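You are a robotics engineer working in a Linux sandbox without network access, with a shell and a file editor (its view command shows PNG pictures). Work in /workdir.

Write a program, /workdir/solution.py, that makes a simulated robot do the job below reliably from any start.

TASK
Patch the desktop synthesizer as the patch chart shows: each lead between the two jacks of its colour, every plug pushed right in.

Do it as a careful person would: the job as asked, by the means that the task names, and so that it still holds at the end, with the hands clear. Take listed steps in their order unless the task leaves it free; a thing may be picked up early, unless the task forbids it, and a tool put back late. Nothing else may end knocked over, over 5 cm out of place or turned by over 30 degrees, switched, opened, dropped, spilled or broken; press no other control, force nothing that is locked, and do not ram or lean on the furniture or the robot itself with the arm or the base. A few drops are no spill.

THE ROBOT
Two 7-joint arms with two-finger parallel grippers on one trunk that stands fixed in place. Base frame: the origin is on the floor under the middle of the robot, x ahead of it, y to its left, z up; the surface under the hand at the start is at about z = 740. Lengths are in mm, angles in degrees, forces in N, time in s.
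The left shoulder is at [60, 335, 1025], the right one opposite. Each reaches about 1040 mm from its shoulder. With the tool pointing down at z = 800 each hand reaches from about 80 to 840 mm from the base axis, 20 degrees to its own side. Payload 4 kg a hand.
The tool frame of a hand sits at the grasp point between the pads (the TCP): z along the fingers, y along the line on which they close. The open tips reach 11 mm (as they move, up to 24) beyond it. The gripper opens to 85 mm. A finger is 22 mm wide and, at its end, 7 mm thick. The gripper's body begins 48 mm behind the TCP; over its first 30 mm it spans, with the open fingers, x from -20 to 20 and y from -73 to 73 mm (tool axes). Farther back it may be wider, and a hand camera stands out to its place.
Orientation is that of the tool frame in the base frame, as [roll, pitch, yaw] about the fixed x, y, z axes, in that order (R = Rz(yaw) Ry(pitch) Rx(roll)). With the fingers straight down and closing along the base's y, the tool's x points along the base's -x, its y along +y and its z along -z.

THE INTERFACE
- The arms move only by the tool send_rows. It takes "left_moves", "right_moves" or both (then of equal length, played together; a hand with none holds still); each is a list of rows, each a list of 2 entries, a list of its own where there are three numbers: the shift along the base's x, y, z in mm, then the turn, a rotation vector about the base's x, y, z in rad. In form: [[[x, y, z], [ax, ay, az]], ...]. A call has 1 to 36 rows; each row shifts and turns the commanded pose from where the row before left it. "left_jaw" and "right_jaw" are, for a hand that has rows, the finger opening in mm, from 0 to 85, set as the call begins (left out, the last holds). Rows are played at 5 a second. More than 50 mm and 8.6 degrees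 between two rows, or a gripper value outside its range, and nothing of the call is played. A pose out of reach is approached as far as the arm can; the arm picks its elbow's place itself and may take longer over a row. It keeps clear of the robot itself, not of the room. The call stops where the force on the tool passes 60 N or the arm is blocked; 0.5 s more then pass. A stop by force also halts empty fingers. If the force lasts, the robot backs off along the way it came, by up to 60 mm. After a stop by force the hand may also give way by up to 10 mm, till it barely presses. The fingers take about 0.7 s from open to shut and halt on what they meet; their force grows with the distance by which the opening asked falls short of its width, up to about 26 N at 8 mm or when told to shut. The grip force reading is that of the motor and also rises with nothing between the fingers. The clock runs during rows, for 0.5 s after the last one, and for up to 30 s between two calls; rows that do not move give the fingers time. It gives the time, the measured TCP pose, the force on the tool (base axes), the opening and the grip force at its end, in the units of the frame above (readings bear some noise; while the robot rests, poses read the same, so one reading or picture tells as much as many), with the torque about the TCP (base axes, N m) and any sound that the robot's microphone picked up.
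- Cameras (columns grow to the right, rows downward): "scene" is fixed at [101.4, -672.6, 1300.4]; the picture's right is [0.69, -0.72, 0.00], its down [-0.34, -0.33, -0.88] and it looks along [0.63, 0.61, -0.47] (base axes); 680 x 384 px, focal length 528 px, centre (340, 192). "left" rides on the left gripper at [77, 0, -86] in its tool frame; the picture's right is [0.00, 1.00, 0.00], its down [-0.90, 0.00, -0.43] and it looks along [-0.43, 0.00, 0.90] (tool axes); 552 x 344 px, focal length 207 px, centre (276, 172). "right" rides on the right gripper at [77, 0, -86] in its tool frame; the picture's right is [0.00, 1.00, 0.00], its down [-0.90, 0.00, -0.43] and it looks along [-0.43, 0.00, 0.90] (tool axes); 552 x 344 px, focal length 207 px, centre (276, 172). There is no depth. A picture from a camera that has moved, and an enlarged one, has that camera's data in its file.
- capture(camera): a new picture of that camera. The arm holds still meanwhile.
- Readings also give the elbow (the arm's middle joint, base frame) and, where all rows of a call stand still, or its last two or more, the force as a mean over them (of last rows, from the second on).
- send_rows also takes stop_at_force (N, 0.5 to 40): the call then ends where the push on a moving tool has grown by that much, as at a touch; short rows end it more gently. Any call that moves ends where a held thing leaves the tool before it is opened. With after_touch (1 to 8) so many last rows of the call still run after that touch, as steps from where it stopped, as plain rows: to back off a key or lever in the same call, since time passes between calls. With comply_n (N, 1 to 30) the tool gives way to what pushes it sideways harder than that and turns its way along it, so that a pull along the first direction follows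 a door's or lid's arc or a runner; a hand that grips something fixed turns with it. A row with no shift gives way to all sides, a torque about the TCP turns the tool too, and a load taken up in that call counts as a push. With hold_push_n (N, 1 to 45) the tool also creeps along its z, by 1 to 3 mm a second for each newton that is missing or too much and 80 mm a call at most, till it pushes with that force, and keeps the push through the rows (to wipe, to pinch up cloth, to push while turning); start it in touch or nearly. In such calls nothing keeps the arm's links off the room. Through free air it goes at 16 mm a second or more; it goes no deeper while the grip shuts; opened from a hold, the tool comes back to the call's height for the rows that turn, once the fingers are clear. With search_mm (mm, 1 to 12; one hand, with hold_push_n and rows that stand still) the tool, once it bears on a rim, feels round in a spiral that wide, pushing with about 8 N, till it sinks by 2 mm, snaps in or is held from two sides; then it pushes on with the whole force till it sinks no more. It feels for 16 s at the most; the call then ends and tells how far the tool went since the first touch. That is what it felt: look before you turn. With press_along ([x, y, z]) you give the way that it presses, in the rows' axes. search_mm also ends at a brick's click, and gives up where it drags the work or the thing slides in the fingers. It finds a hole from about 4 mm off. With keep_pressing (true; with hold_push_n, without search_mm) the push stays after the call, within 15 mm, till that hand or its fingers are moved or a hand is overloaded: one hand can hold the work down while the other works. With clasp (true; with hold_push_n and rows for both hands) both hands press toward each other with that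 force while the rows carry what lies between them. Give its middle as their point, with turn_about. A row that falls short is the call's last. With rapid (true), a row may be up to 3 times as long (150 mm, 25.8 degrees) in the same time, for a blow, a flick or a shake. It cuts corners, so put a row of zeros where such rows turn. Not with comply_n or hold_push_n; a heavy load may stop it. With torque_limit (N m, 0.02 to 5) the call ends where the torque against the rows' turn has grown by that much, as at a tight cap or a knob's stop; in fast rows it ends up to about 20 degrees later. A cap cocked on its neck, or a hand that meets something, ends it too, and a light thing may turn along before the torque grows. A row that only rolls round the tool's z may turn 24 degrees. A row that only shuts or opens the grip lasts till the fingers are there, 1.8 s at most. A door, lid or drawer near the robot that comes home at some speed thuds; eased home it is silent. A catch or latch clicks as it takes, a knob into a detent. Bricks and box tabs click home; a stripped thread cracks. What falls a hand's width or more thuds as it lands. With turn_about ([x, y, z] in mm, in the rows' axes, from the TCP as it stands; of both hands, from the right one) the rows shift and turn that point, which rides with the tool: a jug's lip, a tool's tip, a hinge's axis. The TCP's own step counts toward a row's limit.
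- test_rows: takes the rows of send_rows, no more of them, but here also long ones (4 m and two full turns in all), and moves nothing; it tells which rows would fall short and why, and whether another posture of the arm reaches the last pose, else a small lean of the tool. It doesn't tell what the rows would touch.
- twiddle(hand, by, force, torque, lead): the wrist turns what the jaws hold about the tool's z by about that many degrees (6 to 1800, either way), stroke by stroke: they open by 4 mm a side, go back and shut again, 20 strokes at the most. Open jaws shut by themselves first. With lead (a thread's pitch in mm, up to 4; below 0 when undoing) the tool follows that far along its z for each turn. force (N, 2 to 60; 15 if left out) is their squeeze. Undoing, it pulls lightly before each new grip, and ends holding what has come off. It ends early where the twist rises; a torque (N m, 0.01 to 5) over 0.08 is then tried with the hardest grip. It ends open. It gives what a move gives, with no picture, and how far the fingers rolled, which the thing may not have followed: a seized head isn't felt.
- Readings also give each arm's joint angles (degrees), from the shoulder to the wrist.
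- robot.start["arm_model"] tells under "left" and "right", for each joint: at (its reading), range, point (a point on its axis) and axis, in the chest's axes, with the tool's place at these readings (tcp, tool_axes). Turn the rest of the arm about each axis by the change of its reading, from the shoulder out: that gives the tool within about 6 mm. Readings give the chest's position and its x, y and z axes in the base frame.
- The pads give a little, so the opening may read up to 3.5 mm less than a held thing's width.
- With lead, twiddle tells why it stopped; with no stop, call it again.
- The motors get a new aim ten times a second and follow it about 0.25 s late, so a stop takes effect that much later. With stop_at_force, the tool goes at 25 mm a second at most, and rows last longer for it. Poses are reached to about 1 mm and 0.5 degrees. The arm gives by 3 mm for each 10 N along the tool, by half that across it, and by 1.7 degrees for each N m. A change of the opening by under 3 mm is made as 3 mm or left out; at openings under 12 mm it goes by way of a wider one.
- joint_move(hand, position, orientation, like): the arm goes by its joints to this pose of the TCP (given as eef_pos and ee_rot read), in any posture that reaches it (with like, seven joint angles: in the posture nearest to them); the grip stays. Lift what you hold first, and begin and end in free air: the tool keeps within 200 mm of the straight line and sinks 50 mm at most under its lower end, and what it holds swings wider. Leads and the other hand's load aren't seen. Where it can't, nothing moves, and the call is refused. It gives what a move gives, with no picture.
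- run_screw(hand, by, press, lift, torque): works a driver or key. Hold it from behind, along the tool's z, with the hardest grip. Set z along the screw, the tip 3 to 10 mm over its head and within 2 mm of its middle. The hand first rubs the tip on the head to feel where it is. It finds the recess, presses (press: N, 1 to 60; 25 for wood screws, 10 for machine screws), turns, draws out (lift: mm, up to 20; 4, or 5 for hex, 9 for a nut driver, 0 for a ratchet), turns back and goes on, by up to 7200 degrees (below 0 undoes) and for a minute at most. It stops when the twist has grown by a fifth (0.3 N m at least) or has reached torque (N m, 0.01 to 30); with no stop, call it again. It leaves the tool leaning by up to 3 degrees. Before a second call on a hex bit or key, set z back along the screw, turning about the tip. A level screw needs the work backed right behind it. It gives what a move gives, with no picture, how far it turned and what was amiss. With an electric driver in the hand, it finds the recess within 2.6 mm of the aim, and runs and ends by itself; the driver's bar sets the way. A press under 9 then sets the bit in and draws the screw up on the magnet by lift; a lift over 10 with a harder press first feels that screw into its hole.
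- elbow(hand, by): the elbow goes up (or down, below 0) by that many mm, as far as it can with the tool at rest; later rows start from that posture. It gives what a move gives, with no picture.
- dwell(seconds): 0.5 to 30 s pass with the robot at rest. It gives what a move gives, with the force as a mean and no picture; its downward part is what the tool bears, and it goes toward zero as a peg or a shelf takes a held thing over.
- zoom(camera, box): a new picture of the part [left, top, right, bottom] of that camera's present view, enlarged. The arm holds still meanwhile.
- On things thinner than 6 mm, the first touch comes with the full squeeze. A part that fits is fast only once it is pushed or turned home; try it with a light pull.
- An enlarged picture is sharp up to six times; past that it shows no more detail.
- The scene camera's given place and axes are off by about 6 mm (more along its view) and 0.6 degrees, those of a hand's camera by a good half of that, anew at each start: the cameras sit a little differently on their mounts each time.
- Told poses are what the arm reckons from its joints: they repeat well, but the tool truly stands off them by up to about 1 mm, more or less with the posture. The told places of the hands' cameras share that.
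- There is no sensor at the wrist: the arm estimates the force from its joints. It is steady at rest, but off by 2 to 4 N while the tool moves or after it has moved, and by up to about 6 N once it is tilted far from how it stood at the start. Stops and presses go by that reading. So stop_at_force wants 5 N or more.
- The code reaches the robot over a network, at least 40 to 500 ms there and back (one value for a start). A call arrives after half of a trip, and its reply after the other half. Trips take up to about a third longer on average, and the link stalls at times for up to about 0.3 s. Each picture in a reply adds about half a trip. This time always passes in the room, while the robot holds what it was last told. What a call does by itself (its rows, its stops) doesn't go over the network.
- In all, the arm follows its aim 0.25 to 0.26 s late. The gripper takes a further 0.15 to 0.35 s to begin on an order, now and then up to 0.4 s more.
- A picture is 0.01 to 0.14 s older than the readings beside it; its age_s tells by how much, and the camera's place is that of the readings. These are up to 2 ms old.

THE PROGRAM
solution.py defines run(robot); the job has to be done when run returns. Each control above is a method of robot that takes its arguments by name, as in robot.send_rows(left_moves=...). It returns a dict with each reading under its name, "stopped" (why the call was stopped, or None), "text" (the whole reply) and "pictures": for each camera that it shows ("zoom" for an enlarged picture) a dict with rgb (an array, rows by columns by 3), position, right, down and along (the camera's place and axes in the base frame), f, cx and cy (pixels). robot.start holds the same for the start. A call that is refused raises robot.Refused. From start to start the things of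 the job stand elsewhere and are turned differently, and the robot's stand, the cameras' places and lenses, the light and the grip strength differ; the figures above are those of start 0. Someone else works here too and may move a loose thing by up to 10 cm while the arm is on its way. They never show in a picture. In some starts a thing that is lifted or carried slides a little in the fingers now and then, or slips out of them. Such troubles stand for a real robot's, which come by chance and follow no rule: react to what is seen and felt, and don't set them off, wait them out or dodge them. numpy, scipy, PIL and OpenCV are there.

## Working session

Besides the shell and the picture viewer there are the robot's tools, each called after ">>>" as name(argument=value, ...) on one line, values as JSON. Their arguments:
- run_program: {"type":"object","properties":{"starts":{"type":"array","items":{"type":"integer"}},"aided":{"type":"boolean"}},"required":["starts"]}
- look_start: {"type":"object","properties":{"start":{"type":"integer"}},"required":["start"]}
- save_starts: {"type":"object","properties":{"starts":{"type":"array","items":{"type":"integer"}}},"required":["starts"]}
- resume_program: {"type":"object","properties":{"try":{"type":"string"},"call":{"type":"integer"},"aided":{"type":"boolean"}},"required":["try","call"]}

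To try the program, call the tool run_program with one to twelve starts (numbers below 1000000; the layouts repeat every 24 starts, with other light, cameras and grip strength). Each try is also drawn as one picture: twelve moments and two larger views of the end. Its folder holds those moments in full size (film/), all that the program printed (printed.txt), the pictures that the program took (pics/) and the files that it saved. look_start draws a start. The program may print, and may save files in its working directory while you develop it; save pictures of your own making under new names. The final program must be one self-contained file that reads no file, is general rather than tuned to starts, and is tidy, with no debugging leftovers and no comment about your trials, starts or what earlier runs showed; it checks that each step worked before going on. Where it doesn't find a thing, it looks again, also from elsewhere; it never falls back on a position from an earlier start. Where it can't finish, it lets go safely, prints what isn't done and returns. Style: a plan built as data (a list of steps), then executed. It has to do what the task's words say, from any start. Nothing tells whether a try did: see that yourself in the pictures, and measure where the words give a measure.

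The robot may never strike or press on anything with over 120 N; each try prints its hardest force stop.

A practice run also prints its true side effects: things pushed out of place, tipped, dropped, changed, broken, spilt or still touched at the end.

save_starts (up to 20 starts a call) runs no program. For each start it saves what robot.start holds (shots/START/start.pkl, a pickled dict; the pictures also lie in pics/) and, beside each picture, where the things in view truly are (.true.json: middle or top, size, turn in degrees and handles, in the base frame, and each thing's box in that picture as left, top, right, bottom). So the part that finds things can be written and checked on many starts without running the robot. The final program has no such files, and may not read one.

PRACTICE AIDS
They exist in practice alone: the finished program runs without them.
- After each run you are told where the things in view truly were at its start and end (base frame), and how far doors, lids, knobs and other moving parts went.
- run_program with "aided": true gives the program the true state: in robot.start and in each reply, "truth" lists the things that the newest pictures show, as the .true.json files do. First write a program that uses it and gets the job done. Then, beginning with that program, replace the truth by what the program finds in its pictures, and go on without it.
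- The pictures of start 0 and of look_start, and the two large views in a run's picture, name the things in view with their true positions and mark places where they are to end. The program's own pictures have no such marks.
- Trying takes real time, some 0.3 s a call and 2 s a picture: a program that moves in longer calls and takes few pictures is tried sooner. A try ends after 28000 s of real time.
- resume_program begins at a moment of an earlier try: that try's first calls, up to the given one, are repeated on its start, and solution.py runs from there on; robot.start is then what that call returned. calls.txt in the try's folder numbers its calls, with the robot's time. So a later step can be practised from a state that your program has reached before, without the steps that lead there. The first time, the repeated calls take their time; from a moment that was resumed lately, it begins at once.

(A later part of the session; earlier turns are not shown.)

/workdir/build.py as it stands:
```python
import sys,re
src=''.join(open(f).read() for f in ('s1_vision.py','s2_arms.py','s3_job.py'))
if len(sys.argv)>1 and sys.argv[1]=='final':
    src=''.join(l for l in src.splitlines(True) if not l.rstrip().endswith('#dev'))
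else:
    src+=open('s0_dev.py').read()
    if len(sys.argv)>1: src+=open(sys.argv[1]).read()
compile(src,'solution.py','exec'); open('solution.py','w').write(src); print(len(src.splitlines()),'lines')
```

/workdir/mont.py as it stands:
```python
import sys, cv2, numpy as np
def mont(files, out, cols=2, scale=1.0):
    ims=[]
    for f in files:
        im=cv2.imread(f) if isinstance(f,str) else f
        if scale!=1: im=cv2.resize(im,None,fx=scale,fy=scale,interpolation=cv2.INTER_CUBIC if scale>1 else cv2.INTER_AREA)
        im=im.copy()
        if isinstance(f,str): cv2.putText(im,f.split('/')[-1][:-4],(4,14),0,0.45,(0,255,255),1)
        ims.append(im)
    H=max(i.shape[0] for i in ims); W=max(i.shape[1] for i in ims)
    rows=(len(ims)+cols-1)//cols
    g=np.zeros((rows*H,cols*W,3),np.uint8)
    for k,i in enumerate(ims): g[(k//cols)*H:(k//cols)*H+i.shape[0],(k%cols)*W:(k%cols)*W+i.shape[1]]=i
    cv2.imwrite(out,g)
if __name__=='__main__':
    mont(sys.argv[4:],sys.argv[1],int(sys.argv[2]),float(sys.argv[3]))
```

```bash
cd /workdir && cat s1_vision.py
```

```text
"""Patches the desktop synthesizer as its patch chart shows.

One hand lifts a lead by a plug, the other catches the plug that dangles, and each
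pushes its plug into the jack that the chart marks with the lead's colour.
Lengths are in mm, angles in degrees, forces in N.
"""
from collections import Counter, namedtuple

import cv2
import numpy as np
from scipy.optimize import least_squares
from scipy.spatial.transform import Rotation, Slerp

UP = np.array([0., 0., 1.])

# The synthesizer: jacks about its middle, front row first, each row from the left.
JACKS = np.array([[x, 157.5 - 35 * column, 0] for x in (-60, -12) for column in range(10)])
PANEL_OVER_BOARD, PANEL_OVER_TABLE = 46.0, 60.0
PANEL_GUESS = np.array([700., 80., 800.])

# A plug, measured from the middle of its body.
RADIUS, HALF_BODY, PIN = 6.0, 12.0, 14.0
TO_TIP = HALF_BODY + PIN

# The inner corner of an open fingertip on the camera's side, in the tool's axes.
OPEN_FINGERTIP = np.array([11., 41.4, 7.4])

# The chart: where it draws the jacks, on a sheet of 400 by 300, and its inks relative to the paper.
CHART_JACKS = np.array([[57.3 + 31.75 * column, v] for v in (178.5, 133) for column in range(10)])
INKS = {'white': (1.02, 1.04, 1.06), 'green': (.25, .68, .35), 'yellow': (1.01, .88, .22),
        'red': (.87, .26, .24), 'pink': (1.04, .64, .86), 'orange': (1.01, .56, .22),
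        'purple': (.57, .34, .82), 'blue': (.24, .42, .89)}
UNUSED_JACK = (.58, .59, .58)

Plug = namedtuple('Plug', 'centre axis score')


# ---------------------------------------------------------------- geometry

def unit(v):
    v = np.asarray(v, float)
    return v / np.linalg.norm(v, axis=-1, keepdims=True)


def ramp(x, low, high):
    return np.clip((x - low) / (high - low), 0, 1)


def about_z(angle):
    return Rotation.from_euler('z', angle, degrees=True).as_matrix()


def heading(angle):
    return about_z(angle)[:, 0]


def bearing(v):
    return float(np.degrees(np.arctan2(v[1], v[0])))


def grid(centre, yaw, half_x, half_y, step):
    """Level grid of points about a centre."""
    x, y = (np.arange(-round(h / step), round(h / step) + 1) * step for h in (half_x, half_y))
    local = np.stack(np.broadcast_arrays(x[:, None], y[None, :], 0.), -1)
    return np.asarray(centre) + local @ about_z(yaw).T


class View:
    """A picture with its camera, corrected by an error: shift and turn on its mount, shift of its hand."""

    def __init__(self, picture, hand, tool, error):
        self.rgb = picture['rgb'].astype(np.float32)
        self.hand, self.tool, self.f = hand, tool, picture['f']
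        self.middle = np.array([picture['cx'], picture['cy']])
        self.told = (np.array(picture['position'], float),
                     np.stack([picture['right'], picture['down'], picture['along']], 1))
        self.correct(error)

    def correct(self, error):
        eye, axes = self.told
        self.eye = eye + axes @ error[:3] + error[6:]
        self.axes = axes @ Rotation.from_rotvec(error[3:6], degrees=True).as_matrix()

    def project(self, points):
        q = (np.asarray(points) - self.eye) @ self.axes
        return self.middle + self.f * q[..., :2] / np.maximum(q[..., 2:], 1e-3)

    def rays(self, pixels):
        q = (np.asarray(pixels) - self.middle) / self.f
        return unit(np.concatenate([q, np.ones_like(q[..., :1])], -1) @ self.axes.T)

    def sample(self, points, image=None):
        """The picture's values at these places; NaN outside it."""
        image = self.rgb if image is None else image
        pixels = np.clip(self.project(points) - 0.5, -9, 9999).astype(np.float32)
        count = pixels[..., 0].size
        block = np.resize(pixels, (-(-count // 1024), 1024, 2))
        values = cv2.remap(image, block, None, cv2.INTER_LINEAR, borderValue=(np.nan,) * 4)
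        return values.reshape(-1, image.shape[2])[:count].reshape(*pixels.shape[:-1], -1)


# ---------------------------------------------------------------- the synthesizer

def find_panel(views):
    """Rough middle and yaw of a dark panel between two red cheeks, or None."""
    best, pose = 1.3, None
    for yaw in range(-14, 15, 2):
        points = grid(PANEL_GUESS, yaw, 260, 480, 2.)
        red, dark = [], []
        for view in views:
            rgb = view.sample(points)
            light = rgb.sum(-1) + 10
            red.append(ramp(rgb[..., 0] / light, 0.45, 0.55))
            dark.append(ramp(light / np.nanpercentile(light, 90), 0.75, 0.6)
                        * ramp(np.ptp(rgb, axis=-1) / (rgb.max(-1) + 5), 0.5, 0.4))
        red, dark = (np.nan_to_num(np.fmax.reduce(np.array(m))) for m in (red, dark))
        cheek = cv2.blur(red, (4, 94)) - 0.5 * cv2.blur(red, (4, 120))
        score = 2 * np.minimum(np.roll(cheek, 92, 1), np.roll(cheek, -92, 1)) + cv2.blur(dark, (176, 94))
        if score.max() > best:
            best, pose = score.max(), (points[np.unravel_index(score.argmax(), score.shape)], yaw)
    return pose


def jack_response(view, points, step):
    """How much each point of a grid looks like a dark hole in a nut."""
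    r = np.hypot(*np.mgrid[-8:8.01:step, -8:8.01:step])
    ring = (ramp(r, 1.5, 2.3) * (1 - 0.65 * ramp(r, 5.1, 5.9))).astype(np.float32)
    grey = np.sqrt(view.sample(points).sum(-1))
    smooth = cv2.GaussianBlur(np.nan_to_num(grey), (0, 0), 0.5 / step)
    response = np.pad(cv2.matchTemplate(smooth, ring, cv2.TM_CCOEFF_NORMED), len(ring) // 2)
    response[cv2.dilate(np.isnan(grey).astype(np.uint8), np.ones_like(ring, np.uint8)) > 0] = 0
    return response


def find_jack_rows(views, centre, yaw, empty):
    """Middle and yaw at which the empty jacks fit the pictures, or None."""
    points = grid(centre, yaw, 110, 200, 0.5)
    response = np.max([jack_response(view, points, 0.5) for view in views], 0)
    response = np.clip(cv2.dilate(response, np.ones((7, 7), np.uint8)), 0, 1) ** 2
    dx, dy = np.mgrid[-25:25.1, -14:14.1]
    best, pose = 0.3, None
    for turn in np.arange(-4, 4.1, 0.5):
        jacks = JACKS[empty] @ about_z(turn).T
        i = np.rint((dx[..., None] + jacks[:, 0] + 110) * 2).astype(int)
        j = np.rint((dy[..., None] + jacks[:, 1] + 200) * 2).astype(int)
        score = cv2.blur(response[i, j].mean(-1), (3, 3))
        k = np.unravel_index(score.argmax(), score.shape)
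        if score[k] > best:
            best, pose = score[k], (centre + about_z(yaw) @ [dx[k], dy[k], 0], yaw + turn)
    return pose


def spot_jacks(view, jacks, within):
    """The empty jacks that show near where they are expected: {number: place}."""
    found = {}
    for number, jack in enumerate(jacks):
        if unit(view.eye - jack)[2] < 0.4:
            continue
        points = grid(jack, 0, 8 + within, 8 + within, 0.25)
        response = jack_response(view, points, 0.25)
        k = np.unravel_index(response.argmax(), response.shape)
        if response[k] > 0.72 and np.abs(points[k] - jack).max() < within - 0.5:
            found[number] = points[k]
    return found


def settle(views, centre, yaw, empty):
    """Middle and yaw refined on the empty jacks that show, or None where too few do."""
    expected = centre + JACKS @ about_z(yaw).T
    seen = [(number, place) for view in views for number, place in spot_jacks(view, expected, 4).items() if number in empty]
    note('settle', [n for n, _ in seen])  #dev
    if len({number for number, _ in seen}) < 3:
        return None
    numbers, places = map(list, zip(*seen))
    x = least_squares(lambda x: (x[:2] + (JACKS[numbers] @ about_z(x[2]).T - places)[:, :2]).ravel(),
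                      [*centre[:2], yaw], loss='soft_l1').x
    return np.r_[x[:2], centre[2]], x[2]


def spot_fingertips(view):
    """Inner corners of the open fingertips, dark against the board: [(true place, pixel)]."""
    position, axes = view.tool
    light = cv2.GaussianBlur(view.rgb.max(-1), (0, 0), 0.7)[..., None]
    y, z = np.mgrid[-12:12:0.2, -12:12:0.2]
    shifts = np.stack([0 * y, y, z], -1).reshape(-1, 1, 3)
    found = []
    for side in (1, -1):
        corner = OPEN_FINGERTIP * [1, side, 1]
        steps = []
        for along, outward in ((np.outer([1, 1.5, 2], [0, side, 0]), [0, 0, 0.45]),
                               (np.outer([3, 6, 9, 12, 15], [-1, 0, 0]), [0, -0.45 * side, 0])):
            outer, inner = (np.nan_to_num(view.sample(position + (corner + along + shifts + way) @ axes.T, light)[..., 0])
                            for way in (np.array(outward), -np.array(outward)))
            steps.append(((outer - inner) / (outer + inner + 20)).mean(-1))
        score = sum(steps) + np.minimum(*steps)
        if score.max() > 0.8:
            found.append((position + axes @ corner, view.project(position + axes @ (corner + shifts[score.argmax(), 0]))))
    return found


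def adjust(views, finger_views, centre, yaw):
    """Fits the panel's pose and the errors of both cameras to the jacks and fingertips seen."""
    expected = centre + JACKS @ about_z(yaw).T
    seen = [spot_jacks(view, expected, 16) for view in views]
    if any(sum(len(s) >= 4 for v, s in zip(views, seen) if v.hand == hand) < 2 for hand in ('left', 'right')):
        return None
    pixels = [view.project(np.reshape(list(s.values()), (-1, 3))) for view, s in zip(views, seen)]
    tips = [(view, place, pixel) for view in finger_views for place, pixel in spot_fingertips(view)]

    def off(view, places, pixel):
        distance = np.linalg.norm(places - view.eye, axis=-1, keepdims=True)
        error = ((view.project(places) - pixel) * distance / view.f / 0.25).ravel()
        return error / (1 + (error / 3) ** 2) ** 0.25

    def errors(x):
        return {'left': x[4:13], 'right': x[13:22]}

    def misfit(x):
        error = errors(x)
        jacks = x[:3] + JACKS @ about_z(x[3]).T
        terms = [own / np.repeat([2.5, 0.3, 0.8], 3) for own in error.values()]
        for view, numbers, pixel, slack in zip(views, seen, pixels, x[22:].reshape(-1, 6)):
            view.correct(error[view.hand] + np.r_[0, 0, 0, slack])
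            terms += [slack / np.repeat([0.05, 0.25], 3), off(view, jacks[list(numbers)], pixel)]
        for view, place, pixel in tips:
            view.correct(error[view.hand])
            terms.append(off(view, place + error[view.hand][6:], pixel))
        return np.concatenate(terms)

    x = least_squares(misfit, np.r_[centre, yaw, np.zeros(18 + 6 * len(views))]).x
    note('adjust', [len(s) for s in seen], len(tips), misfit(x)[-8:], x[:22], misfit(x).std())  #dev
    return (x[:3], x[3], errors(x)) if misfit(x).std() < 1.2 else None


# ---------------------------------------------------------------- the chart

def chart_corners(view):
    """Corners of the largest light sheet in a picture, top left to bottom right, or None."""
    light = cv2.threshold(cv2.GaussianBlur(view.rgb, (0, 0), 0.8).min(-1).astype(np.uint8), 0, 1, cv2.THRESH_OTSU)[1]
    for operation, size in ((cv2.MORPH_CLOSE, 5), (cv2.MORPH_OPEN, 25)):
        light = cv2.morphologyEx(light, operation, cv2.getStructuringElement(cv2.MORPH_ELLIPSE, (size, size)))
    shapes = cv2.findContours(light, cv2.RETR_EXTERNAL, cv2.CHAIN_APPROX_SIMPLE)[0]
    hull = cv2.convexHull(max(shapes, key=cv2.contourArea)) if shapes else []
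    if len(hull) < 5 or cv2.contourArea(hull) < 8000:
        return None
    corners = cv2.approxPolyN(hull.astype(np.float32), 4).reshape(-1, 2)
    if len(corners) != 4:
        return None
    rays = view.rays(corners + 0.5)
    downward = np.argsort(-rays[:, 2] / rays[:, 0])
    return corners[[k for edge in (downward[:2], downward[2:]) for k in sorted(edge, key=lambda k: -bearing(rays[k]))]]


def read_chart(view):
    """({colour: its two jacks}, the paper's colour), or None where the chart isn't clear."""
    corners = chart_corners(view)
    if corners is None:
        return None
    warp = cv2.getPerspectiveTransform(corners, np.float32([[0, 0], [400, 0], [0, 300], [400, 300]]))
    sheet = cv2.warpPerspective(view.rgb, warp, (400, 300))
    v, u = np.mgrid[:300, :400]
    terms = np.stack([np.ones_like(u), u, v, u * u, u * v, v * v], -1).astype(float)
    paper = margin = (abs(u - 200) > 168) | (abs(v - 120) > 94)
    for _ in range(12):
        white = np.maximum(terms @ np.linalg.lstsq(terms[paper], sheet[paper], rcond=None)[0], 1)
        paper = margin & ((sheet / white).mean(-1) > 0.975) & ((sheet / white).min(-1) > 0.9)
    names, inks = [*INKS, None], np.array([*INKS.values(), UNUSED_JACK])
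    distance = np.linalg.norm(cv2.blur(sheet / white, (7, 7))[:, :, None] - inks, axis=-1)
    share = np.tile(np.linspace(0, 1, 10), 2)[:, None]
    ends = np.stack(np.meshgrid(*[np.arange(-10, 11, 2)] * 4), -1).reshape(-1, 1, 4)
    u, v = np.rint(CHART_JACKS + ends[..., :2] * (1 - share) + ends[..., 2:] * share).astype(int).transpose(2, 0, 1)
    best = distance.min(-1)[v, u].mean(-1).argmin()
    patch = {}
    for number, marker in enumerate(distance[v[best], u[best]]):
        if marker.min() > 0.3:
            return None
        patch.setdefault(names[marker.argmin()], []).append(number)
    patch.pop(None, None)
    complete = patch and all(len(pair) == 2 for pair in patch.values())
    return (patch, np.median(white, (0, 1))) if complete else None


# ---------------------------------------------------------------- plugs

# Outline of a plug as (along the pin, across): body sides, strain relief, front rim, rear rim.
SIDES = np.array([(s, k * r) for s, r in [(10, 6), (6, 6), (2, 6), (-2, 6), (-6, 6), (-10, 6), (-15, 3.7), (-18, 3.2)]
                  for k in (-1, 1)])
RIMS = np.array([(12, -4), (12, -1.5), (12, 1.5), (12, 4), (-12, -5.1), (-12, 5.1)])
CORE = np.array([(s, x) for s in (-9, -3, 3, 9) for x in (-3, 0, 3)])
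PARTS = np.array([0, 1] * 6 + [3, 4] * 2 + [2] * 4 + [3, 4])[:, None] == np.arange(5)


def chroma(rgb):
    r, g, b = np.moveaxis(np.asarray(rgb), -1, 0)
    return ((r - g) / 2 ** .5 + 1j * (r + g - 2 * b) / 6 ** .5) / (r + g + b + 0.03)


def colour_map(view, colour, paper):
    """Per pixel: two chroma values, the lightness, and the likeness to a lead's colour."""
    rgb = cv2.GaussianBlur(view.rgb, (0, 0), 0.8) / paper
    tint, light = chroma(rgb), rgb.mean(-1)
    if colour == 'white':
        like = ramp(abs(tint), 0.075, 0.04) * ramp(light, 0.2, 0.45)
    else:
        q = tint / chroma(INKS[colour])
        like = ramp(abs(np.angle(q)), 0.40, 0.22) * ramp(abs(q), 0.38, 0.6) * ramp(rgb.max(-1), 0.03, 0.08)
    return np.dstack([tint.real, tint.imag, 0.12 * np.log(light + 0.05), like]).astype(np.float32)


def outline(eye, centre, axis, gap):
    """Points in a plug's body, just inside its outline and just outside, as seen from the eye."""
    centre, axis = centre[..., None, :], axis[..., None, :]
    sight = unit(centre - eye)
    across = unit(np.cross(axis, sight))
    ahead, depth = np.cross(sight, across), np.cross(across, axis)
    depth = depth * np.sign(np.sum(depth * ahead, -1, keepdims=True))

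    def place(table):
        return centre + table[:, :1] * axis + table[:, 1:] * across

    end = np.sign(RIMS[:, :1])
    edge = np.concatenate([place(SIDES), place(RIMS) + end * depth * np.sqrt(RADIUS ** 2 - RIMS[:, 1:] ** 2)], -2)
    outward = np.concatenate([np.sign(SIDES[:, 1:]) * across, end * ahead], -2)
    return place(CORE), edge - gap * outward, edge + gap * outward


def plug_score(maps, centre, axis, gap):
    """How well plugs at these poses explain the pictures, about 0.5 to 0.8 for a true one."""
    total = 0
    for view, image in maps:
        core, inner, outer = (view.sample(points, image) for points in outline(view.eye, centre, axis, gap))
        own = core[..., :3].mean(-2, keepdims=True)
        step = np.linalg.norm(outer[..., :3] - own, axis=-1) - np.linalg.norm(inner[..., :3] - own, axis=-1)
        parts = np.nan_to_num(step / (abs(step) + 0.04)) @ (PARTS / PARTS.sum(0))
        total = total + np.nan_to_num(core[..., 3]).mean(-1) * (0.6 * parts.mean(-1) + 0.4 * parts.min(-1))
    return total / len(maps)


def fit_plug(maps, centre, axis, shifts, tilts):
    """Refines a plug's pose; shifts and tilts span how far off its centre and axis may be."""
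    shifts, tilts = np.reshape(shifts, (-1, 3)), np.reshape(tilts, (-1, 3))
    rng, k = np.random.default_rng(0), len(shifts)
    mean = np.zeros(k + len(tilts))
    spread = np.eye(len(mean))
    for gap in np.geomspace(2.0, 0.6, 9):
        x = rng.multivariate_normal(mean, spread, 400)
        score = plug_score(maps, centre + x[:, :k] @ shifts, unit(axis + x[:, k:] @ tilts), gap)
        best = x[np.argsort(-score)[:40]]
        mean, spread = best.mean(0), 1.5 * np.cov(best.T).reshape(spread.shape) + 0.05 * spread
    centre, axis = centre + mean[:k] @ shifts, unit(axis + mean[k:] @ tilts)
    return Plug(centre, axis, float(plug_score(maps, centre, axis, 1.5)))


def lying_plugs(maps, centre, half_x, half_y):
    """Plugs that lie level at the height of this centre and near it, the clearest first."""
    view, image = maps[0]
    points = grid(centre, 0, half_x, half_y, 1.5)
    like = np.nan_to_num(view.sample(points, image)[..., 3])
    x, y = np.mgrid[-18:19, -18:19] * 1.5
    angles, responses = np.arange(0, 360, 15), []
    for angle in angles:
        c, s, _ = heading(angle)
        along, across = x * c + y * s, abs(y * c - x * s)
        inside = (abs(along) < 12) & (across < 5.5) | (along <= -12) & (along > -22) & (across < 2.5)
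        around = ((abs(along + 1) < 21) & (across < 11) & ~((abs(along) < 14) & (across < 7.5))
                  & ~((along < 0) & (across < 5)))
        responses.append(cv2.filter2D(like, -1, (inside / inside.sum() - around / around.sum()).astype(np.float32)))
    response, turn, found = np.max(responses, 0), np.argmax(responses, 0), []
    for _ in range(5):
        k = np.unravel_index(response.argmax(), response.shape)
        if response[k] < 0.3:
            break
        response[np.linalg.norm(points - points[k], axis=-1) < 11] = 0
        axis = heading(angles[turn[k]])
        plug = max((fit_plug(maps, points[k], way * axis, 2 * np.eye(3)[:2], 0.15 * np.cross(UP, axis))
                    for way in (1, -1)), key=lambda p: p.score)
        if plug.score > 0.3 and all(np.linalg.norm(plug.centre - p.centre) > 10 for p in found):
            found.append(plug)
    return sorted(found, key=lambda p: -p.score)


def hanging_plug(maps, guess):
    """The plug that hangs pin down near the guess."""
    level, upright = np.arange(-68, 69, 4.), np.arange(-48, 49, 4.)
    points = guess + np.stack(np.meshgrid(level, level, upright), -1).reshape(-1, 3)
    like = sum(np.nan_to_num(view.sample(points, image)[:, 3]) for view, image in maps)
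    points = points[np.argsort(-like)[:6000]]
    score = plug_score(maps, points, np.tile(-UP, (len(points), 1)), 3.)
    return fit_plug(maps, points[score.argmax()], -UP, 2.5 * np.eye(3), 0.06 * np.eye(3)[:2])
```

```bash
cd /workdir && cat s2_arms.py
```

```text
# ---------------------------------------------------------------- the arms

SIDE = {'left': 1, 'right': -1}
OTHER = {'left': 'right', 'right': 'left'}
SHOULDER = {hand: np.array([60., 335. * side, 1025.]) for hand, side in SIDE.items()}
POSTURE = [-10, 35, -50, 95, 45, 55, 130]
WRIST_BEHIND_TCP, LONGEST_REACH = 309.5, 712.0
CAMERA = np.array([77., 0., -86.])
CAMERA_AXES = np.array([[0, -.903, -.429], [1, 0, 0], [0, -.429, .903]])
STILL = [[0, 0, 0], [0, 0, 0]]

# A plug is held aslant of the fingers, so that its cable clears the palm and its pin the fingertips.
SLANT = 35.0
PIN_WAY = np.array([np.sin(np.radians(SLANT)), 0, np.cos(np.radians(SLANT))])
BESIDE_PIN = np.array([PIN_WAY[2], 0, -PIN_WAY[0]])
FINGER_CORNER = np.array([-11., 0., 24.])
PICKED_AT = FINGER_CORNER + 5.0 * BESIDE_PIN + 4.5 * PIN_WAY
CAUGHT_AT = -11.5 * BESIDE_PIN + 18.5 * PIN_WAY

# A plug in the tool's axes, and whether it can be plugged in from that grip.
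Grip = namedtuple('Grip', 'centre axis handy')


class Trouble(Exception):
    """A step did not work out."""


def tool_axes(z, x):
    z = unit(z)
    x = unit(x - z * (x @ z))
    return np.stack([x, np.cross(z, x), z], 1)


def leaning(azimuth, lean=SLANT):
    """Fingers down, leaning so that they point toward the azimuth, the camera underneath."""
    lean = np.radians(lean)
    return tool_axes(heading(azimuth) * np.sin(lean) - UP * np.cos(lean), -UP)


def scooping(azimuth, dip=SLANT):
    """Fingers toward the azimuth and dipping by so much, the camera on top."""
    dip = np.radians(dip)
    return tool_axes(heading(azimuth) * np.cos(dip) - UP * np.sin(dip), UP)


def between(first, second, share):
    """Axes part of the way from one to the other: the fingers swing straight while the tool rolls about them."""
    swing = Rotation.align_vectors([second[:, 2]], [first[:, 2]])[0]
    roll = Rotation.from_matrix(first.T @ swing.as_matrix().T @ second)
    swing, roll = (Rotation.from_rotvec(share * turn.as_rotvec()).as_matrix() for turn in (swing, roll))
    return swing @ first @ roll


def stretch(hand, position, axes):
    """Distance from the shoulder to the wrist at this pose of the tool."""
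    return np.linalg.norm(position - WRIST_BEHIND_TCP * axes[:, 2] - SHOULDER[hand])


def within_reach(hand, position, axes):
    """The pose, drawn level toward the shoulder as far as the arm's reach asks."""
    arm = position - WRIST_BEHIND_TCP * axes[:, 2] - SHOULDER[hand]
    level, room = arm * [1, 1, 0], np.sqrt(max(LONGEST_REACH ** 2 - arm[2] ** 2, 0))
    return position - max(0, np.linalg.norm(level) - room) * unit(level), axes


class Arms:
    """Moves the hands and takes their pictures."""

    def __init__(self, robot):
        self.robot, self.reading = robot, robot.start
        self.error = {hand: np.zeros(9) for hand in SIDE}
        self.lens = robot.start['pictures']

    def pose(self, hand):
        return (self.reading[hand + '_eef_pos'] + self.error[hand][6:],
                Rotation.from_euler('xyz', self.reading[hand + '_ee_rot'], degrees=True).as_matrix())

    def width(self, hand):
        return self.reading[hand + '_width']

    def send(self, rows, jaws=None, **options):
        options.update({hand + '_moves': moves for hand, moves in rows.items()})
        options.update({hand + '_jaw': width for hand, width in (jaws or {}).items()})
        self.reading = self.robot.send_rows(**options)
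        report(self.reading, rows)  #dev

    def grip(self, hand, width):
        self.send({hand: [STILL]}, {hand: width})

    def wait(self, seconds):
        self.reading = self.robot.dwell(seconds=seconds)

    def rows_through(self, ways, speed, easing, turning=8.3):
        """Rows that take the hands through their poses together, averaged over so many rows."""
        ways = {hand: [self.pose(hand), *way] for hand, way in ways.items()}
        places = {hand: np.array([p for p, _ in way], float) for hand, way in ways.items()}
        turns = {hand: Rotation.from_matrix([axes for _, axes in way]) for hand, way in ways.items()}
        legs = [np.linalg.norm(np.diff(p, axis=0), axis=1) / speed for p in places.values()]
        legs += [np.degrees((r[1:] * r[:-1].inv()).magnitude()) / turning for r in turns.values()]
        knots = np.r_[0, np.cumsum(np.max(legs, 0) + 1e-6)]
        times = np.pad(np.linspace(0, knots[-1], int(np.ceil(knots[-1])) + 1), easing - 1, 'edge')
        windows = np.lib.stride_tricks.sliding_window_view(times, easing)
        rows = {}
        for hand in ways:
            shifts = np.diff([np.interp(windows, knots, p).mean(1) for p in places[hand].T]).T
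            axes = Rotation.concatenate([Slerp(knots, turns[hand])(window).mean() for window in windows])
            rows[hand] = np.stack([shifts, (axes[1:] * axes[:-1].inv()).as_rotvec()], 1).tolist()
        return rows

    def move(self, ways, speed=48., easing=3, jaws=None, **options):
        """Takes each hand through its list of (position, axes); tells whether all arrived."""
        rows = self.rows_through(ways, speed, easing)
        for first in range(0, len(next(iter(rows.values()))), 36):
            self.send({hand: moves[first:first + 36] for hand, moves in rows.items()}, jaws, **options)
            if self.reading['stopped']:
                return False
        return all(self.is_at(hand, *way[-1]) for hand, way in ways.items())

    def can_reach(self, hand, way):
        rows = self.rows_through({hand: way}, 150, 1, 25)[hand][:36]
        return 'fall short' not in self.robot.test_rows(**{hand + '_moves': rows})['text']

    def heard(self, sound):
        return any(line.startswith('heard') and sound in line for line in self.reading['text'].splitlines())

    def is_wound_up(self, hand):
        return np.abs(np.subtract(self.reading[hand + '_joint angles'], POSTURE)).max() > 100

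    def is_at(self, hand, position, axes):
        here, turned = self.pose(hand)
        return np.linalg.norm(here - position) < 4 and Rotation.from_matrix(turned @ axes.T).magnitude() < 0.05

    def unwind(self, hand, position, axes):
        """Goes to a pose in free air by the joints, into the usual posture."""
        try:
            self.reading = self.robot.joint_move(
                hand=hand, position=list(map(float, position)), like=POSTURE,
                orientation=Rotation.from_matrix(axes).as_euler('xyz', degrees=True).tolist())
            report(self.reading, [hand], 'unwind')  #dev
        except self.robot.Refused:
            note('unwind refused')  #dev
            self.move({hand: [(position, axes)]})

    def look(self, hand, point=None, size=None):
        """A picture from a hand: the whole view, or enlarged to so many mm about a point."""
        if point is None:
            reply = self.robot.capture(camera=hand)
            picture = reply['pictures'][hand]
        else:
            position, axes = self.pose(hand)
            lens = self.lens[hand]
            middle = np.array([lens['cx'], lens['cy']])
            q = ((point - position) @ axes - CAMERA) @ CAMERA_AXES
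            depth = max(q[2], 1.)
            half = middle * np.clip(lens['f'] * size / depth / 2 / middle[1], 1 / 6, 1)
            pixel = np.clip(middle + lens['f'] * q[:2] / depth, half, 2 * middle - half)
            reply = self.robot.zoom(camera=hand, box=[int(v) for v in (*(pixel - half), *(pixel + half))])
            picture = reply['pictures']['zoom']
        keep(picture, hand, self, reply)  #dev
        return View(picture, hand, self.pose(hand), self.error[hand])
```

```bash
cd /workdir && cat s3_job.py
```

```text
# ---------------------------------------------------------------- the job

SETBACKS_PER_LEAD = 6
SEATED_BELOW = HALF_BODY + 2.5


class Job:
    """What is known of the scene, and the steps of the plan."""

    def __init__(self, robot):
        self.arms = Arms(robot)
        self.centre, self.yaw = None, 0.
        self.patch, self.paper = {}, {}
        self.lying = {}             # colour: its plugs, where they were last seen
        self.lead = None            # the colour being worked on
        self.held = {}              # hand: its Grip
        self.plugged = {}           # jack: whether its plug is right in
        self.setbacks = Counter()

    @property
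    def jacks(self):
        return self.centre + JACKS @ about_z(self.yaw).T

    @property
    def empty(self):
        return [jack for jack in range(len(JACKS)) if jack not in self.plugged]

    def near_synth(self, x, y, z):
        return self.centre + about_z(self.yaw) @ [x, y, z]

    def drop_to(self, point):
        """How far the panel, board or table under a point is below the panel."""
        x, y, _ = abs((point - self.centre) @ about_z(self.yaw))
        return 0. if x < 95 and y < 190 else PANEL_OVER_BOARD if x < 162 and y < 442 else PANEL_OVER_TABLE

    def maps(self, views, colour):
        return [(view, colour_map(view, colour, self.paper[view.hand])) for view in views]

    def go(self, ways, *pace, **options):
        if not self.arms.move(ways, *pace, **options):
            raise Trouble('a hand did not get where it was sent')

    def both(self, pose_of, **options):
        self.arms.move({hand: [pose_of(side)] for hand, side in SIDE.items()}, **options)

    def rest(self, hand):
        return np.array([540., 0.6 * self.centre[1] + 270 * SIDE[hand], self.centre[2] + 220]), leaning(0, 25)

    def turning_place(self, hand, y, height):
        """Where a hand rolls over between its two ways of working, camera on top and camera underneath."""
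        return np.array([560, y, self.centre[2] + height]), scooping(-55 * SIDE[hand], 50)

    def park(self, hand):
        arms = self.arms
        position, axes = arms.pose(hand)
        raised = within_reach(hand, np.r_[position[:2], max(position[2], self.centre[2] + 170)], axes)
        rolled = [self.turning_place(hand, position[1], 220)] if axes[2, 0] > 0 else []
        if not arms.move({hand: [raised, *rolled, self.rest(hand)]}) or arms.is_wound_up(hand):
            arms.unwind(hand, *self.rest(hand))

    # ---- looking the scene over

    def find_synth(self):
        arms = self.arms
        for hand, side in SIDE.items():
            if arms.is_wound_up(hand):
                arms.unwind(hand, [500, 60 + 270 * side, 1080], leaning(0, 15))
        for x, spread, z in ((560, 200, 1020), (600, 130, 1100), (520, 280, 1100)):
            self.both(lambda side: ([x, 60 + spread * side, z], leaning(0, 15)), jaws={'left': 85, 'right': 85})
            pose = find_panel([arms.look(hand) for hand in SIDE])
            if pose:
                self.centre, self.yaw = pose
                return
        raise Trouble('the synthesizer was not found')

    def read_the_chart(self):
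        readings = []
        for x, y, z, size in ((-70, 130, 300, 400), (-50, 100, 280, 480), (-90, 170, 330, 560)):
            self.both(lambda side: (self.near_synth(x, y * side, z), leaning(-10 * side, 45)))
            for hand in SIDE:
                found = read_chart(self.arms.look(hand, self.near_synth(265, 0, 80), size))
                if found:
                    readings.append(found[0])
                    self.paper[hand] = found[1]
            note('chart', readings, self.paper)  #dev
            if readings and len(self.paper) == 2 and readings.count(readings[-1]) >= 2:
                self.patch = readings[-1]
                return
        raise Trouble('the chart could not be read')

    def over_leads(self, side):
        return self.near_synth(-20, 345 * side, 130), scooping(-72 * side, 55)

    def measure_jacks(self):
        arms = self.arms

        def pictures(pose_of, size):
            self.both(pose_of)
            return [arms.look(hand, self.near_synth(-35, 70 * side, 0), size) for hand, side in SIDE.items()]

        for shift in (0, -20, 20):
            views = pictures(lambda side: (self.near_synth(shift - 60, 110 * side, 100), leaning(0, 12)), 170)
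            pose = find_jack_rows(views, self.centre, self.yaw, self.empty)
            if not pose:
                continue
            views += pictures(lambda side: (self.near_synth(shift - 90, 100 * side, 95), leaning(-25 * side)), 150)
            views += pictures(lambda side: (self.near_synth(shift - 40, 190 * side, 130), scooping(-75 * side, 60)), 200)
            self.both(self.over_leads)
            fingers = [arms.look(hand, arms.pose(hand)[0] + 8 * arms.pose(hand)[1][:, 0], 80) for hand in SIDE]
            fit = adjust(views, fingers, *pose)
            if fit:
                self.centre, self.yaw, arms.error = fit
                return
        raise Trouble('the jacks were not found')

    def look_for(self, colours, pose_of, y, drops):
        """Notes the plugs that lie about y to either side of the synthesizer, so far below its panel."""
        self.both(pose_of)
        found = {colour: [] for colour in colours}
        for hand, side in SIDE.items():
            view = self.arms.look(hand, self.near_synth(0, y * side, -drops[0]), 240)
            for colour in colours:
                maps = self.maps([view], colour)
                for drop in drops:
                    plugs = lying_plugs(maps, self.near_synth(0, y * side, RADIUS - drop), 210, 130)
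                    found[colour] += [plug for plug in plugs if self.drop_to(plug.centre) == drop]
        note('lying', {c: [(p.centre.round(), round(p.score, 2)) for p in found[c]] for c in found})  #dev
        self.lying.update({colour: sorted(plugs, key=lambda p: -p.score)[:2] for colour, plugs in found.items() if plugs})
        self.arms.move({hand: [self.rest(hand)] for hand in SIDE})

    def find_leads(self):
        self.look_for(self.patch, self.over_leads, 280, [PANEL_OVER_BOARD])

    def search(self, colour):
        """Looks for a lead beside the synthesizer, on and before it, and farther out."""
        drops = [PANEL_OVER_BOARD, PANEL_OVER_TABLE, 0.]
        for pose_of, y in ((self.over_leads, 280),
                           (lambda side: (self.near_synth(-50, 110 * side, 230), leaning(0, 12)), 90),
                           (lambda side: (self.near_synth(-120, 400 * side, 200), leaning(25 * side, 25)), 500)):
            self.look_for([colour], pose_of, y, drops)
            if colour in self.lying:
                return
        raise Trouble(f'the {colour} lead was not found')

    def follow_synth(self):
        """Checks that the jacks are still where they were, and finds them anew if not."""
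        views = [self.arms.look(hand, self.near_synth(-35, 0, 0), 260) for hand in SIDE]
        pose = find_jack_rows(views, self.centre, self.yaw, self.empty)
        if not pose:
            rough = find_panel([self.arms.look(hand) for hand in SIDE])
            pose = rough and find_jack_rows(views, np.r_[rough[0][:2], self.centre[2]], rough[1], self.empty)
        pose = pose and settle(views, *pose, self.empty)
        note('follow', pose and (pose[0] - self.centre, pose[1] - self.yaw))  #dev
        if pose and np.abs(pose[0] + JACKS @ about_z(pose[1]).T - self.jacks).max() > 2:
            say('SYNTH', (pose[0] - self.centre)[:2].round(), round(pose[1] - self.yaw, 1))  #dev
            self.centre, self.yaw = pose

    # ---- taking a lead in both hands

    def holds_plug(self, hand):
        return 9 < self.arms.width(hand) < 14

    def check_grips(self):
        if not all(map(self.holds_plug, self.held)):
            raise Trouble(f'a {self.lead} plug is not in the fingers')

    def grasp(self, hand, plug, backward, dip):
        """Grasp of a lying plug along or against its pin, turned as far as the reach asks: (turn, pose, grip)."""
        radial = bearing(plug.centre - SHOULDER[hand])
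        off = (bearing(plug.axis) + 180 * backward - radial + 180) % 360 - 180
        for turn in range(0, 60, 3):
            azimuth = radial + off - np.sign(off) * turn
            axes, ahead = scooping(azimuth, dip), heading(azimuth)
            position = plug.centre - RADIUS * UP - 4.5 * ahead - axes @ FINGER_CORNER
            if abs(off) - turn < 112 and stretch(hand, position, axes) < LONGEST_REACH:
                break
        behind = [plug.centre - step * ahead for step in (40, 80, 120)]
        if dip == SLANT and any(self.drop_to(point) < self.drop_to(plug.centre) - 20 for point in behind):
            turn += 90
        grip = Grip((plug.centre - UP - position) @ axes, (-ahead if backward else ahead) @ axes, dip == SLANT)
        return turn, (position, axes), grip

    def approach(self, hand, position, axes):
        hover = position - 55 * axes[:, 2] + 15 * UP
        return [self.turning_place(hand, position[1], 200), within_reach(hand, hover + 90 * UP, axes), (hover, axes)]

    def choose_grasp(self, plugs):
        """Prefers the front plug, a grip to plug in from, and fingers that need not turn the plug."""
        choices = []
        for rank, plug in enumerate(sorted(plugs, key=lambda p: p.centre[0])):
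            for hand, side in SIDE.items():
                across = side * (plug.centre[1] - self.centre[1]) < 0
                for style in ((False, SLANT), (False, 65), (True, 65)):
                    turn, pose, grip = self.grasp(hand, plug, *style)
                    choices.append((turn + 15 * (not grip.handy) + 40 * rank + 25 * across, hand, plug, style, pose))
        for _, hand, plug, style, pose in sorted(choices, key=lambda choice: choice[0])[:6]:
            if self.arms.can_reach(hand, self.approach(hand, *pose) + [pose]):
                return hand, plug, style
        raise Trouble(f'the {self.lead} lead is out of reach')

    def pick(self, colour):
        """Takes a plug and whisks it up over its twin, before that can roll into another lead."""
        arms = self.arms
        if colour not in self.lying:
            self.search(colour)
        plugs = self.lying.pop(colour)
        hand, plug, style = self.choose_grasp(plugs)
        to_twin = sum(other.centre - plug.centre for other in plugs) * [1, 1, 0]
        self.go({hand: self.approach(hand, *self.grasp(hand, plug, *style)[1])}, jaws={hand: 30})
        seen = lying_plugs(self.maps([arms.look(hand, plug.centre, 90)], colour), plug.centre, 25, 25)
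        seen = [p for p in seen if np.linalg.norm(p.centre - plug.centre) < 20 and p.axis @ plug.axis > 0.9]
        note('pick', colour, hand, style, plug, seen)  #dev
        if not seen:
            raise Trouble(f'the {colour} plug is no longer where it was seen')
        turn, (position, axes), self.held[hand] = self.grasp(hand, seen[0], *style)
        self.go({hand: [(position + 18 * UP, axes), (position - 0.3 * UP, axes)]}, 12, 2)
        level, aside = scooping(bearing(axes[:, 2])), to_twin + 70 * plug.axis
        lift = [within_reach(hand, position + height * UP + share * aside, between(axes, level, share))
                for height, share in ((100, 0.15), (200, 0.45), (320, 1), (420, 1))]
        arms.send({hand: [STILL] + arms.rows_through({hand: lift}, 145, 1, 25)[hand]}, {hand: 0}, rapid=True)
        self.check_grips()
        self.go({hand: [self.turning_place(hand, position[1], 410), self.hang_pose(hand)]}, easing=5)

    def hang_point(self, hand):
        return np.array([self.centre[0] - 130, np.clip(self.centre[1] + 100 * SIDE[hand], -250, 250), self.centre[2] + 130])

    def hang_pose(self, hand):
        """Pose at which the free plug dangles at the hang point, given how the cable leaves the hand."""
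        azimuth, grip = -44 * SIDE[hand], self.held[hand]
        axes = leaning(azimuth)
        cable = -axes @ grip.axis
        bend = (np.degrees(np.arctan2(cable @ heading(azimuth), -cable[2])) + 90) % 360 - 90
        out, down = (np.interp(bend, (-90, 0, 90, 180), arc) for arc in ((-95, 0, 95, 66), (335, 389, 335, 267)))
        return self.hang_point(hand) - out * heading(azimuth) + down * UP - axes @ grip.centre, axes

    def catch_pose(self, hand, point, back=0., up=0.):
        azimuth = -62 * SIDE[hand]
        return point - leaning(azimuth) @ CAUGHT_AT - back * heading(azimuth) + up * UP, leaning(azimuth)

    def watch_hanging(self, colour, guess):
        """The plug that dangles near the guess, once it has stopped swinging."""
        last = None
        for count in range(12):
            self.arms.wait(0.5 if last else 2.5 + count)
            self.check_grips()
            plug = hanging_plug(self.maps([self.arms.look(hand, guess, 150) for hand in SIDE], colour), guess)
            note('hanging', colour, plug, 'off', plug.centre - guess)  #dev
            if plug.score > 0.35 and last and np.linalg.norm(plug.centre - last.centre) < 2:
                if count > 4: say('swing', count)  #dev
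                return plug
            last = plug if plug.score > 0.35 else None
        raise Trouble(f'the hanging {colour} plug was not seen at rest')

    def catch(self, colour):
        arms = self.arms
        holder, = self.held
        hand, guess = OTHER[holder], self.hang_point(holder)
        if not arms.is_at(holder, *self.hang_pose(holder)):
            self.go({holder: [self.hang_pose(holder)]}, easing=5)
        self.go({hand: [self.catch_pose(hand, guess, 95, 100)]}, jaws={hand: 46})
        plug = self.watch_hanging(colour, guess)
        self.go({hand: [self.catch_pose(hand, plug.centre, 45, 10), self.catch_pose(hand, plug.centre)]}, 25)
        arms.grip(hand, 0)
        position, axes = arms.pose(hand)
        self.held[hand] = Grip((plug.centre - position) @ axes * [1, 0, 1], unit(plug.axis @ axes * [1, 0, 1]), True)
        self.check_grips()

    def ready_pose(self, side):
        return self.near_synth(-70, 80 * side, 225), leaning(-25 * side, 25)

    def make_ready(self, colour):
        """Brings both plugs over the synthesizer; one that lies awkwardly is let go and caught anew."""
        self.both(self.ready_pose, easing=5)
        self.check_grips()
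        for hand in [hand for hand, grip in self.held.items() if not grip.handy]:
            point = self.hang_point(OTHER[hand])
            self.go({hand: [self.catch_pose(hand, point, 0, 60)], OTHER[hand]: [self.hang_pose(OTHER[hand])]}, 30)
            self.arms.grip(hand, 46)
            del self.held[hand]
            self.catch(colour)
            self.both(self.ready_pose, easing=5)
        self.follow_synth()

    # ---- plugging in

    def over(self, hand, jack, offset, grip=None):
        """Pose that holds the plug upright with its tip at an offset from a jack."""
        grip = grip or self.held[hand]
        tip = grip.centre + TO_TIP * grip.axis
        for turn in range(20, 51, 5):
            axes = leaning(-turn * SIDE[hand], np.degrees(np.arctan2(grip.axis[0], grip.axis[2])))
            if stretch(hand, self.jacks[jack] - axes @ tip, axes) < 690:
                break
        return self.jacks[jack] + offset - axes @ tip, axes

    def depth(self, hand, jack):
        return (self.over(hand, jack, 0)[0] - self.arms.pose(hand)[0])[2]

    def bring(self, colour, jack):
        """Brings a plug over its jack so that the slack falls backward; tells which hand has it."""
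        if len(self.held) == 1:
            hand, = self.held
            behind = max(b for b in range(0, 61, 15)
                         if not b or stretch(hand, *self.over(hand, jack, [b, 0, 70])) < LONGEST_REACH)
            offsets = [behind, 30 * SIDE[hand], 130], [behind, 0, 70], [0, 0, 50], [0, 0, 10]
            self.go({hand: [self.over(hand, jack, offset) for offset in offsets]}, 28, 2)
            return hand
        twin, = set(self.patch[colour]) - {jack}
        hand = 'left' if (jack % 10, jack) < (twin % 10, twin) else 'right'
        other, apart = OTHER[hand], self.jacks[twin] - self.jacks[jack]
        aside = np.array([0, SIDE[other] * max(0, 170 - abs(apart[1])), 0])
        waiting = aside + UP * np.sqrt(max(215 ** 2 - np.sum((apart + aside) ** 2), 60 ** 2))
        self.go({hand: [self.over(hand, jack, offset) for offset in ([-20, 0, 200], 130 * UP, 10 * UP)],
                 other: [self.over(other, twin, offset) for offset in (aside + [-30, 0, 200], aside + 180 * UP, waiting)]}, 36)
        return hand

    def find_hole(self, hand, jack):
        """Lowers the pin into the jack, feeling round where it meets the rim; tells whether it is in."""
        arms = self.arms
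        for width, sweep in ((6, []), (9, [[-12, 0, 10], [-12, 0, 2], [6, 0, 2], [0, 0, 3]])):
            if sweep:
                arms.move({hand: [self.over(hand, jack, offset) for offset in [10 * UP] + sweep]}, 5, 1)
            arms.move({hand: [self.over(hand, jack, -16 * UP)]}, 2, 1, stop_at_force=8)
            touched = self.depth(hand, jack)
            say('', self.lead[:2] + hand[0], round(touched))  #dev
            if touched > 5:
                return True
            arms.send({hand: [STILL] * 6}, hold_push_n=9, search_mm=width, press_along=[0, 0, -1])
            say('s', round(self.depth(hand, jack)))  #dev
            self.check_grips()
            if self.depth(hand, jack) > min(touched + 3, 5) > -1:
                return True
        return False

    def push_home(self, hand, jack):
        """Pushes till the plug snaps in. The arm bends outward under load, so the push leans toward the shoulder."""
        inward = unit((SHOULDER[hand] - self.jacks[jack]) * [1, 1, 0])
        for lean, force in ((0.28, 16), (0.5, 18), (0.1, 20)):
            row = [(2 * (lean * inward - UP)).tolist(), [0, 0, 0]]
            self.arms.send({hand: [row] * 13}, stop_at_force=force)
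            snapped = self.arms.heard('snap')
            say('p' + 'xS'[snapped] + '!' * (not self.arms.reading['stopped']), round(self.depth(hand, jack)))  #dev
            if not self.arms.reading['stopped']:
                self.arms.send({hand: [[(-8 * np.array(row[0])).tolist(), [0, 0, 0]]]})
            if snapped:
                return True
        return False

    def lift_clear(self, hand, position):
        """Raises a hand out of the cables, easing off any that it catches."""
        arms = self.arms
        axes = arms.pose(hand)[1]
        ahead = unit(axes[:, 2] * [1, 1, 0])
        for ease in (15 * ahead - 8 * UP, -20 * ahead - 8 * UP, 20 * axes[:, 1] - 8 * UP, -20 * axes[:, 1] - 8 * UP):
            if arms.move({hand: [(position, axes)]}, 25, 1, stop_at_force=6):
                return
            say('CAUGHT', round(arms.pose(hand)[0][2] - self.centre[2]))  #dev
            arms.move({hand: [(arms.pose(hand)[0] + ease, axes)]}, 12, 1)
        arms.move({hand: [(position, axes)]}, 10, 1)

    def let_go(self, hand):
        self.arms.grip(hand, 20)
        self.held.pop(hand, None)
        position, axes = self.arms.pose(hand)
        self.lift_clear(hand, position + 120 * UP - 70 * axes[:, 2] * [1, 1, 0])
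        self.park(hand)

    def plug_in(self, colour, jack):
        if len(self.held) == 1 and self.setbacks[colour]:
            self.follow_synth()
        hand = self.bring(colour, jack)
        self.check_grips()
        self.arms.look(hand, self.jacks[jack] + 15 * UP, 90)  #dev
        if not self.find_hole(hand, jack):
            self.lift_clear(hand, self.over(hand, jack, 130 * UP)[0])
            self.held[hand] = self.held[hand]._replace(handy=self.setbacks[colour] % 2 == 0)
            raise Trouble(f'the {colour} plug did not find its jack')
        self.plugged[jack] = self.push_home(hand, jack)
        self.let_go(hand)

    # ---- putting things right

    def take_standing(self, jack):
        """Grips the plug that stands in a jack; tells with which hand."""
        hand = 'left' if self.jacks[jack][1] > 0.5 * self.centre[1] else 'right'
        grip = Grip(PICKED_AT, PIN_WAY, True)
        position, axes = self.over(hand, jack, (3 - PIN) * UP, grip)
        back = axes[:, 2] * [1, 1, 0]
        self.go({hand: [(position + 150 * UP - 110 * back, axes), (position + 50 * UP - 55 * back, axes)]}, jaws={hand: 24})
        self.arms.move({hand: [(position, axes)]}, 5, 1, stop_at_force=10)
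        self.held[hand] = grip
        self.arms.grip(hand, 0)
        self.check_grips()
        return hand

    def press(self, colour, jack):
        hand = self.take_standing(jack)
        say('', 'press', jack)  #dev
        self.plugged[jack] = self.push_home(hand, jack)
        self.let_go(hand)

    def unplug(self, colour, jack):
        """Draws a lead whose other end is loose out of its jack and up, to catch that end."""
        hand = self.take_standing(jack)
        self.go({hand: [self.over(hand, jack, 15 * UP)]}, 4, 1)
        del self.plugged[jack]
        self.check_grips()
        self.lift_clear(hand, within_reach(hand, *self.over(hand, jack, [-60, 0, 400]))[0])

    def inspect(self):
        for x, y, z, azimuth, lean in ((-120, 110, 130, -10, 35), (-50, 130, 150, -40, 25), (-20, 90, 190, 0, 10)):  #dev
            self.both(lambda side: (self.near_synth(x, y * side, z), leaning(azimuth * side, lean)))  #dev
            for hand, side in SIDE.items():  #dev
                self.arms.look(hand, self.near_synth(-35, 70 * side, 15), 170)  #dev
        self.arms.move({hand: [self.rest(hand)] for hand in SIDE})

    def put_down(self):
        """Lays the lead in the hands down beside the synthesizer, or lets go of it if its other end is in."""
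        if len(self.held) == 2:
            self.both(lambda side: (self.near_synth(-125, 75 * side, 15), leaning(-30 * side)))
        for hand in list(self.held):
            if len(self.held) == 1 and not any(jack in self.plugged for jack in self.patch[self.lead]):
                self.arms.move({hand: [(self.near_synth(-40, 300 * SIDE[hand], z), leaning(0)) for z in (380, 30)]}, 25)
            self.let_go(hand)

    def recover(self):
        """After a setback: frees the hands that hold nothing of use, and gives a lead up after too many."""
        self.setbacks[self.lead] += 1
        for hand in SIDE:
            if hand in self.held and not self.holds_plug(hand):
                self.arms.grip(hand, 30)
                del self.held[hand]
                position, axes = self.arms.pose(hand)
                self.lift_clear(hand, position - 60 * axes[:, 2])
            if hand not in self.held:
                self.park(hand)
        stuck = (len(self.held) == 1 and not next(iter(self.held.values())).handy
                 and any(jack in self.plugged for jack in self.patch[self.lead]))
        if stuck or self.setbacks[self.lead] >= SETBACKS_PER_LEAD:
            self.put_down()

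    # ---- the plan

    def unfinished(self):
        return [colour for colour, jacks in self.patch.items() if not all(map(self.plugged.get, jacks))]

    def plan(self):
        """The steps that remain, as (action, arguments): the lead in hand, then the others from the back to the front."""
        def turn(colour):
            in_hand = bool(self.held) and colour == self.lead
            return not in_hand, -min((plug.centre[0] for plug in self.lying.get(colour, [])), default=0)

        steps = []
        for colour in sorted(self.unfinished(), key=turn):
            if self.setbacks[colour] >= SETBACKS_PER_LEAD:
                continue
            jacks = self.patch[colour]
            empty = [jack for jack in jacks if jack not in self.plugged]
            in_hand = len(self.held) if colour == self.lead else 0
            if empty and not in_hand:
                steps.append(('pick', colour) if empty == jacks else ('unplug', colour, *set(jacks) - set(empty)))
                empty, in_hand = jacks, 1
            if empty == jacks:
                steps += [('catch', colour)] * (in_hand == 1) + [('make_ready', colour)]
            steps += [('plug_in', colour, jack) for jack in empty]
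            steps += [('press', colour, jack) for jack in jacks if jack not in empty and not self.plugged[jack]]
        return steps + [('inspect',)] if steps else []


SURVEY = [('find_synth',), ('read_the_chart',), ('measure_jacks',), ('find_leads',)]


def execute(job, plan):
    """Carries the steps out in their order; tells whether all of them worked."""
    try:
        for action, *arguments in plan:
            checkpoint(job, [(action, *arguments)])  #dev
            job.lead = arguments[0] if arguments else None
            getattr(job, action)(*arguments)
    except Trouble as trouble:
        print('Setback:', trouble)
        note('SETBACK', trouble)  #dev
        return False
    return True


def run(robot):
    robot = Counted(robot)  #dev
    job = Job(robot)
    if resumed(job):  #dev
        SURVEY.clear()  #dev
    if not execute(job, SURVEY):
        print('Not done: no lead is patched.')
        return
    while plan := job.plan():
        if execute(job, plan):
            job.setbacks.update(job.unfinished())
        else:
            job.recover()
    left = job.unfinished()
    print('Not done: ' + ', '.join(left) if left else 'All leads are patched.')
    finish()  #dev
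```

```bash
cd /workdir && python3 build.py && cat lg.sh dv.py && ls runs | tail -20
```

```text
1116 lines
#!/bin/bash
cat runs/$1*/log.txt | cut -c1-130 | sed 's/ q \[.*//' | tr '\n' ' ' | sed 's/   t /\nt /g;s/#####/\n#####/g;s/  */ /g'
import os,sys,pickle,cv2,numpy as np
_d=os.getcwd(); os.chdir('/workdir/v'); sys.path.insert(0,'/workdir')
import solution as S
os.chdir(_d)
from mont import mont
def views(run):
    out=[]
    with open(f'/workdir/runs/{run}/views.pkl','rb') as f:
        while True:
            try: e=pickle.load(f)
            except EOFError: break
            pic=dict(e['pic'],rgb=cv2.imdecode(e['png'],1))
            v=S.View(pic,e['hand'],e['poses'][e['hand']],np.r_[e['mount'],0,0,0][:9]); v.e=e; v.n=len(out); out.append(v)
    return out
def bgr(v,gain=1.0):
    im=np.clip(v.rgb[:,:,::-1]*gain,0,255).astype(np.uint8).copy(); cv2.putText(im,f"{v.n} {v.hand} {v.e['step']}",(4,14),0,0.5,(0,255,255),1); return im
def papers(V):
    return {v.hand:r[1] for v in V[2:8] for r in [S.read_chart(v)] if r}
if __name__=='__main__':
    run,cols,scale=sys.argv[1],int(sys.argv[2]),float(sys.argv[3]); V=views(run)
    idx=[k for a in sys.argv[4:] for k in (range(*map(int,a.split(':'))) if ':' in a else [int(a)]) if k<len(V)]
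    mont([bgr(V[k]) for k in idx],'/workdir/v/a.png',cols,scale)
021_start61
022_start0
022_start1
023_start0
023_start3
023_start8
024_start0
024_start1
024_start5
024_start7
025_start0
025_start1
025_start10
025_start2
025_start3
025_start32
025_start4
025_start5
025_start7
025_start8
```

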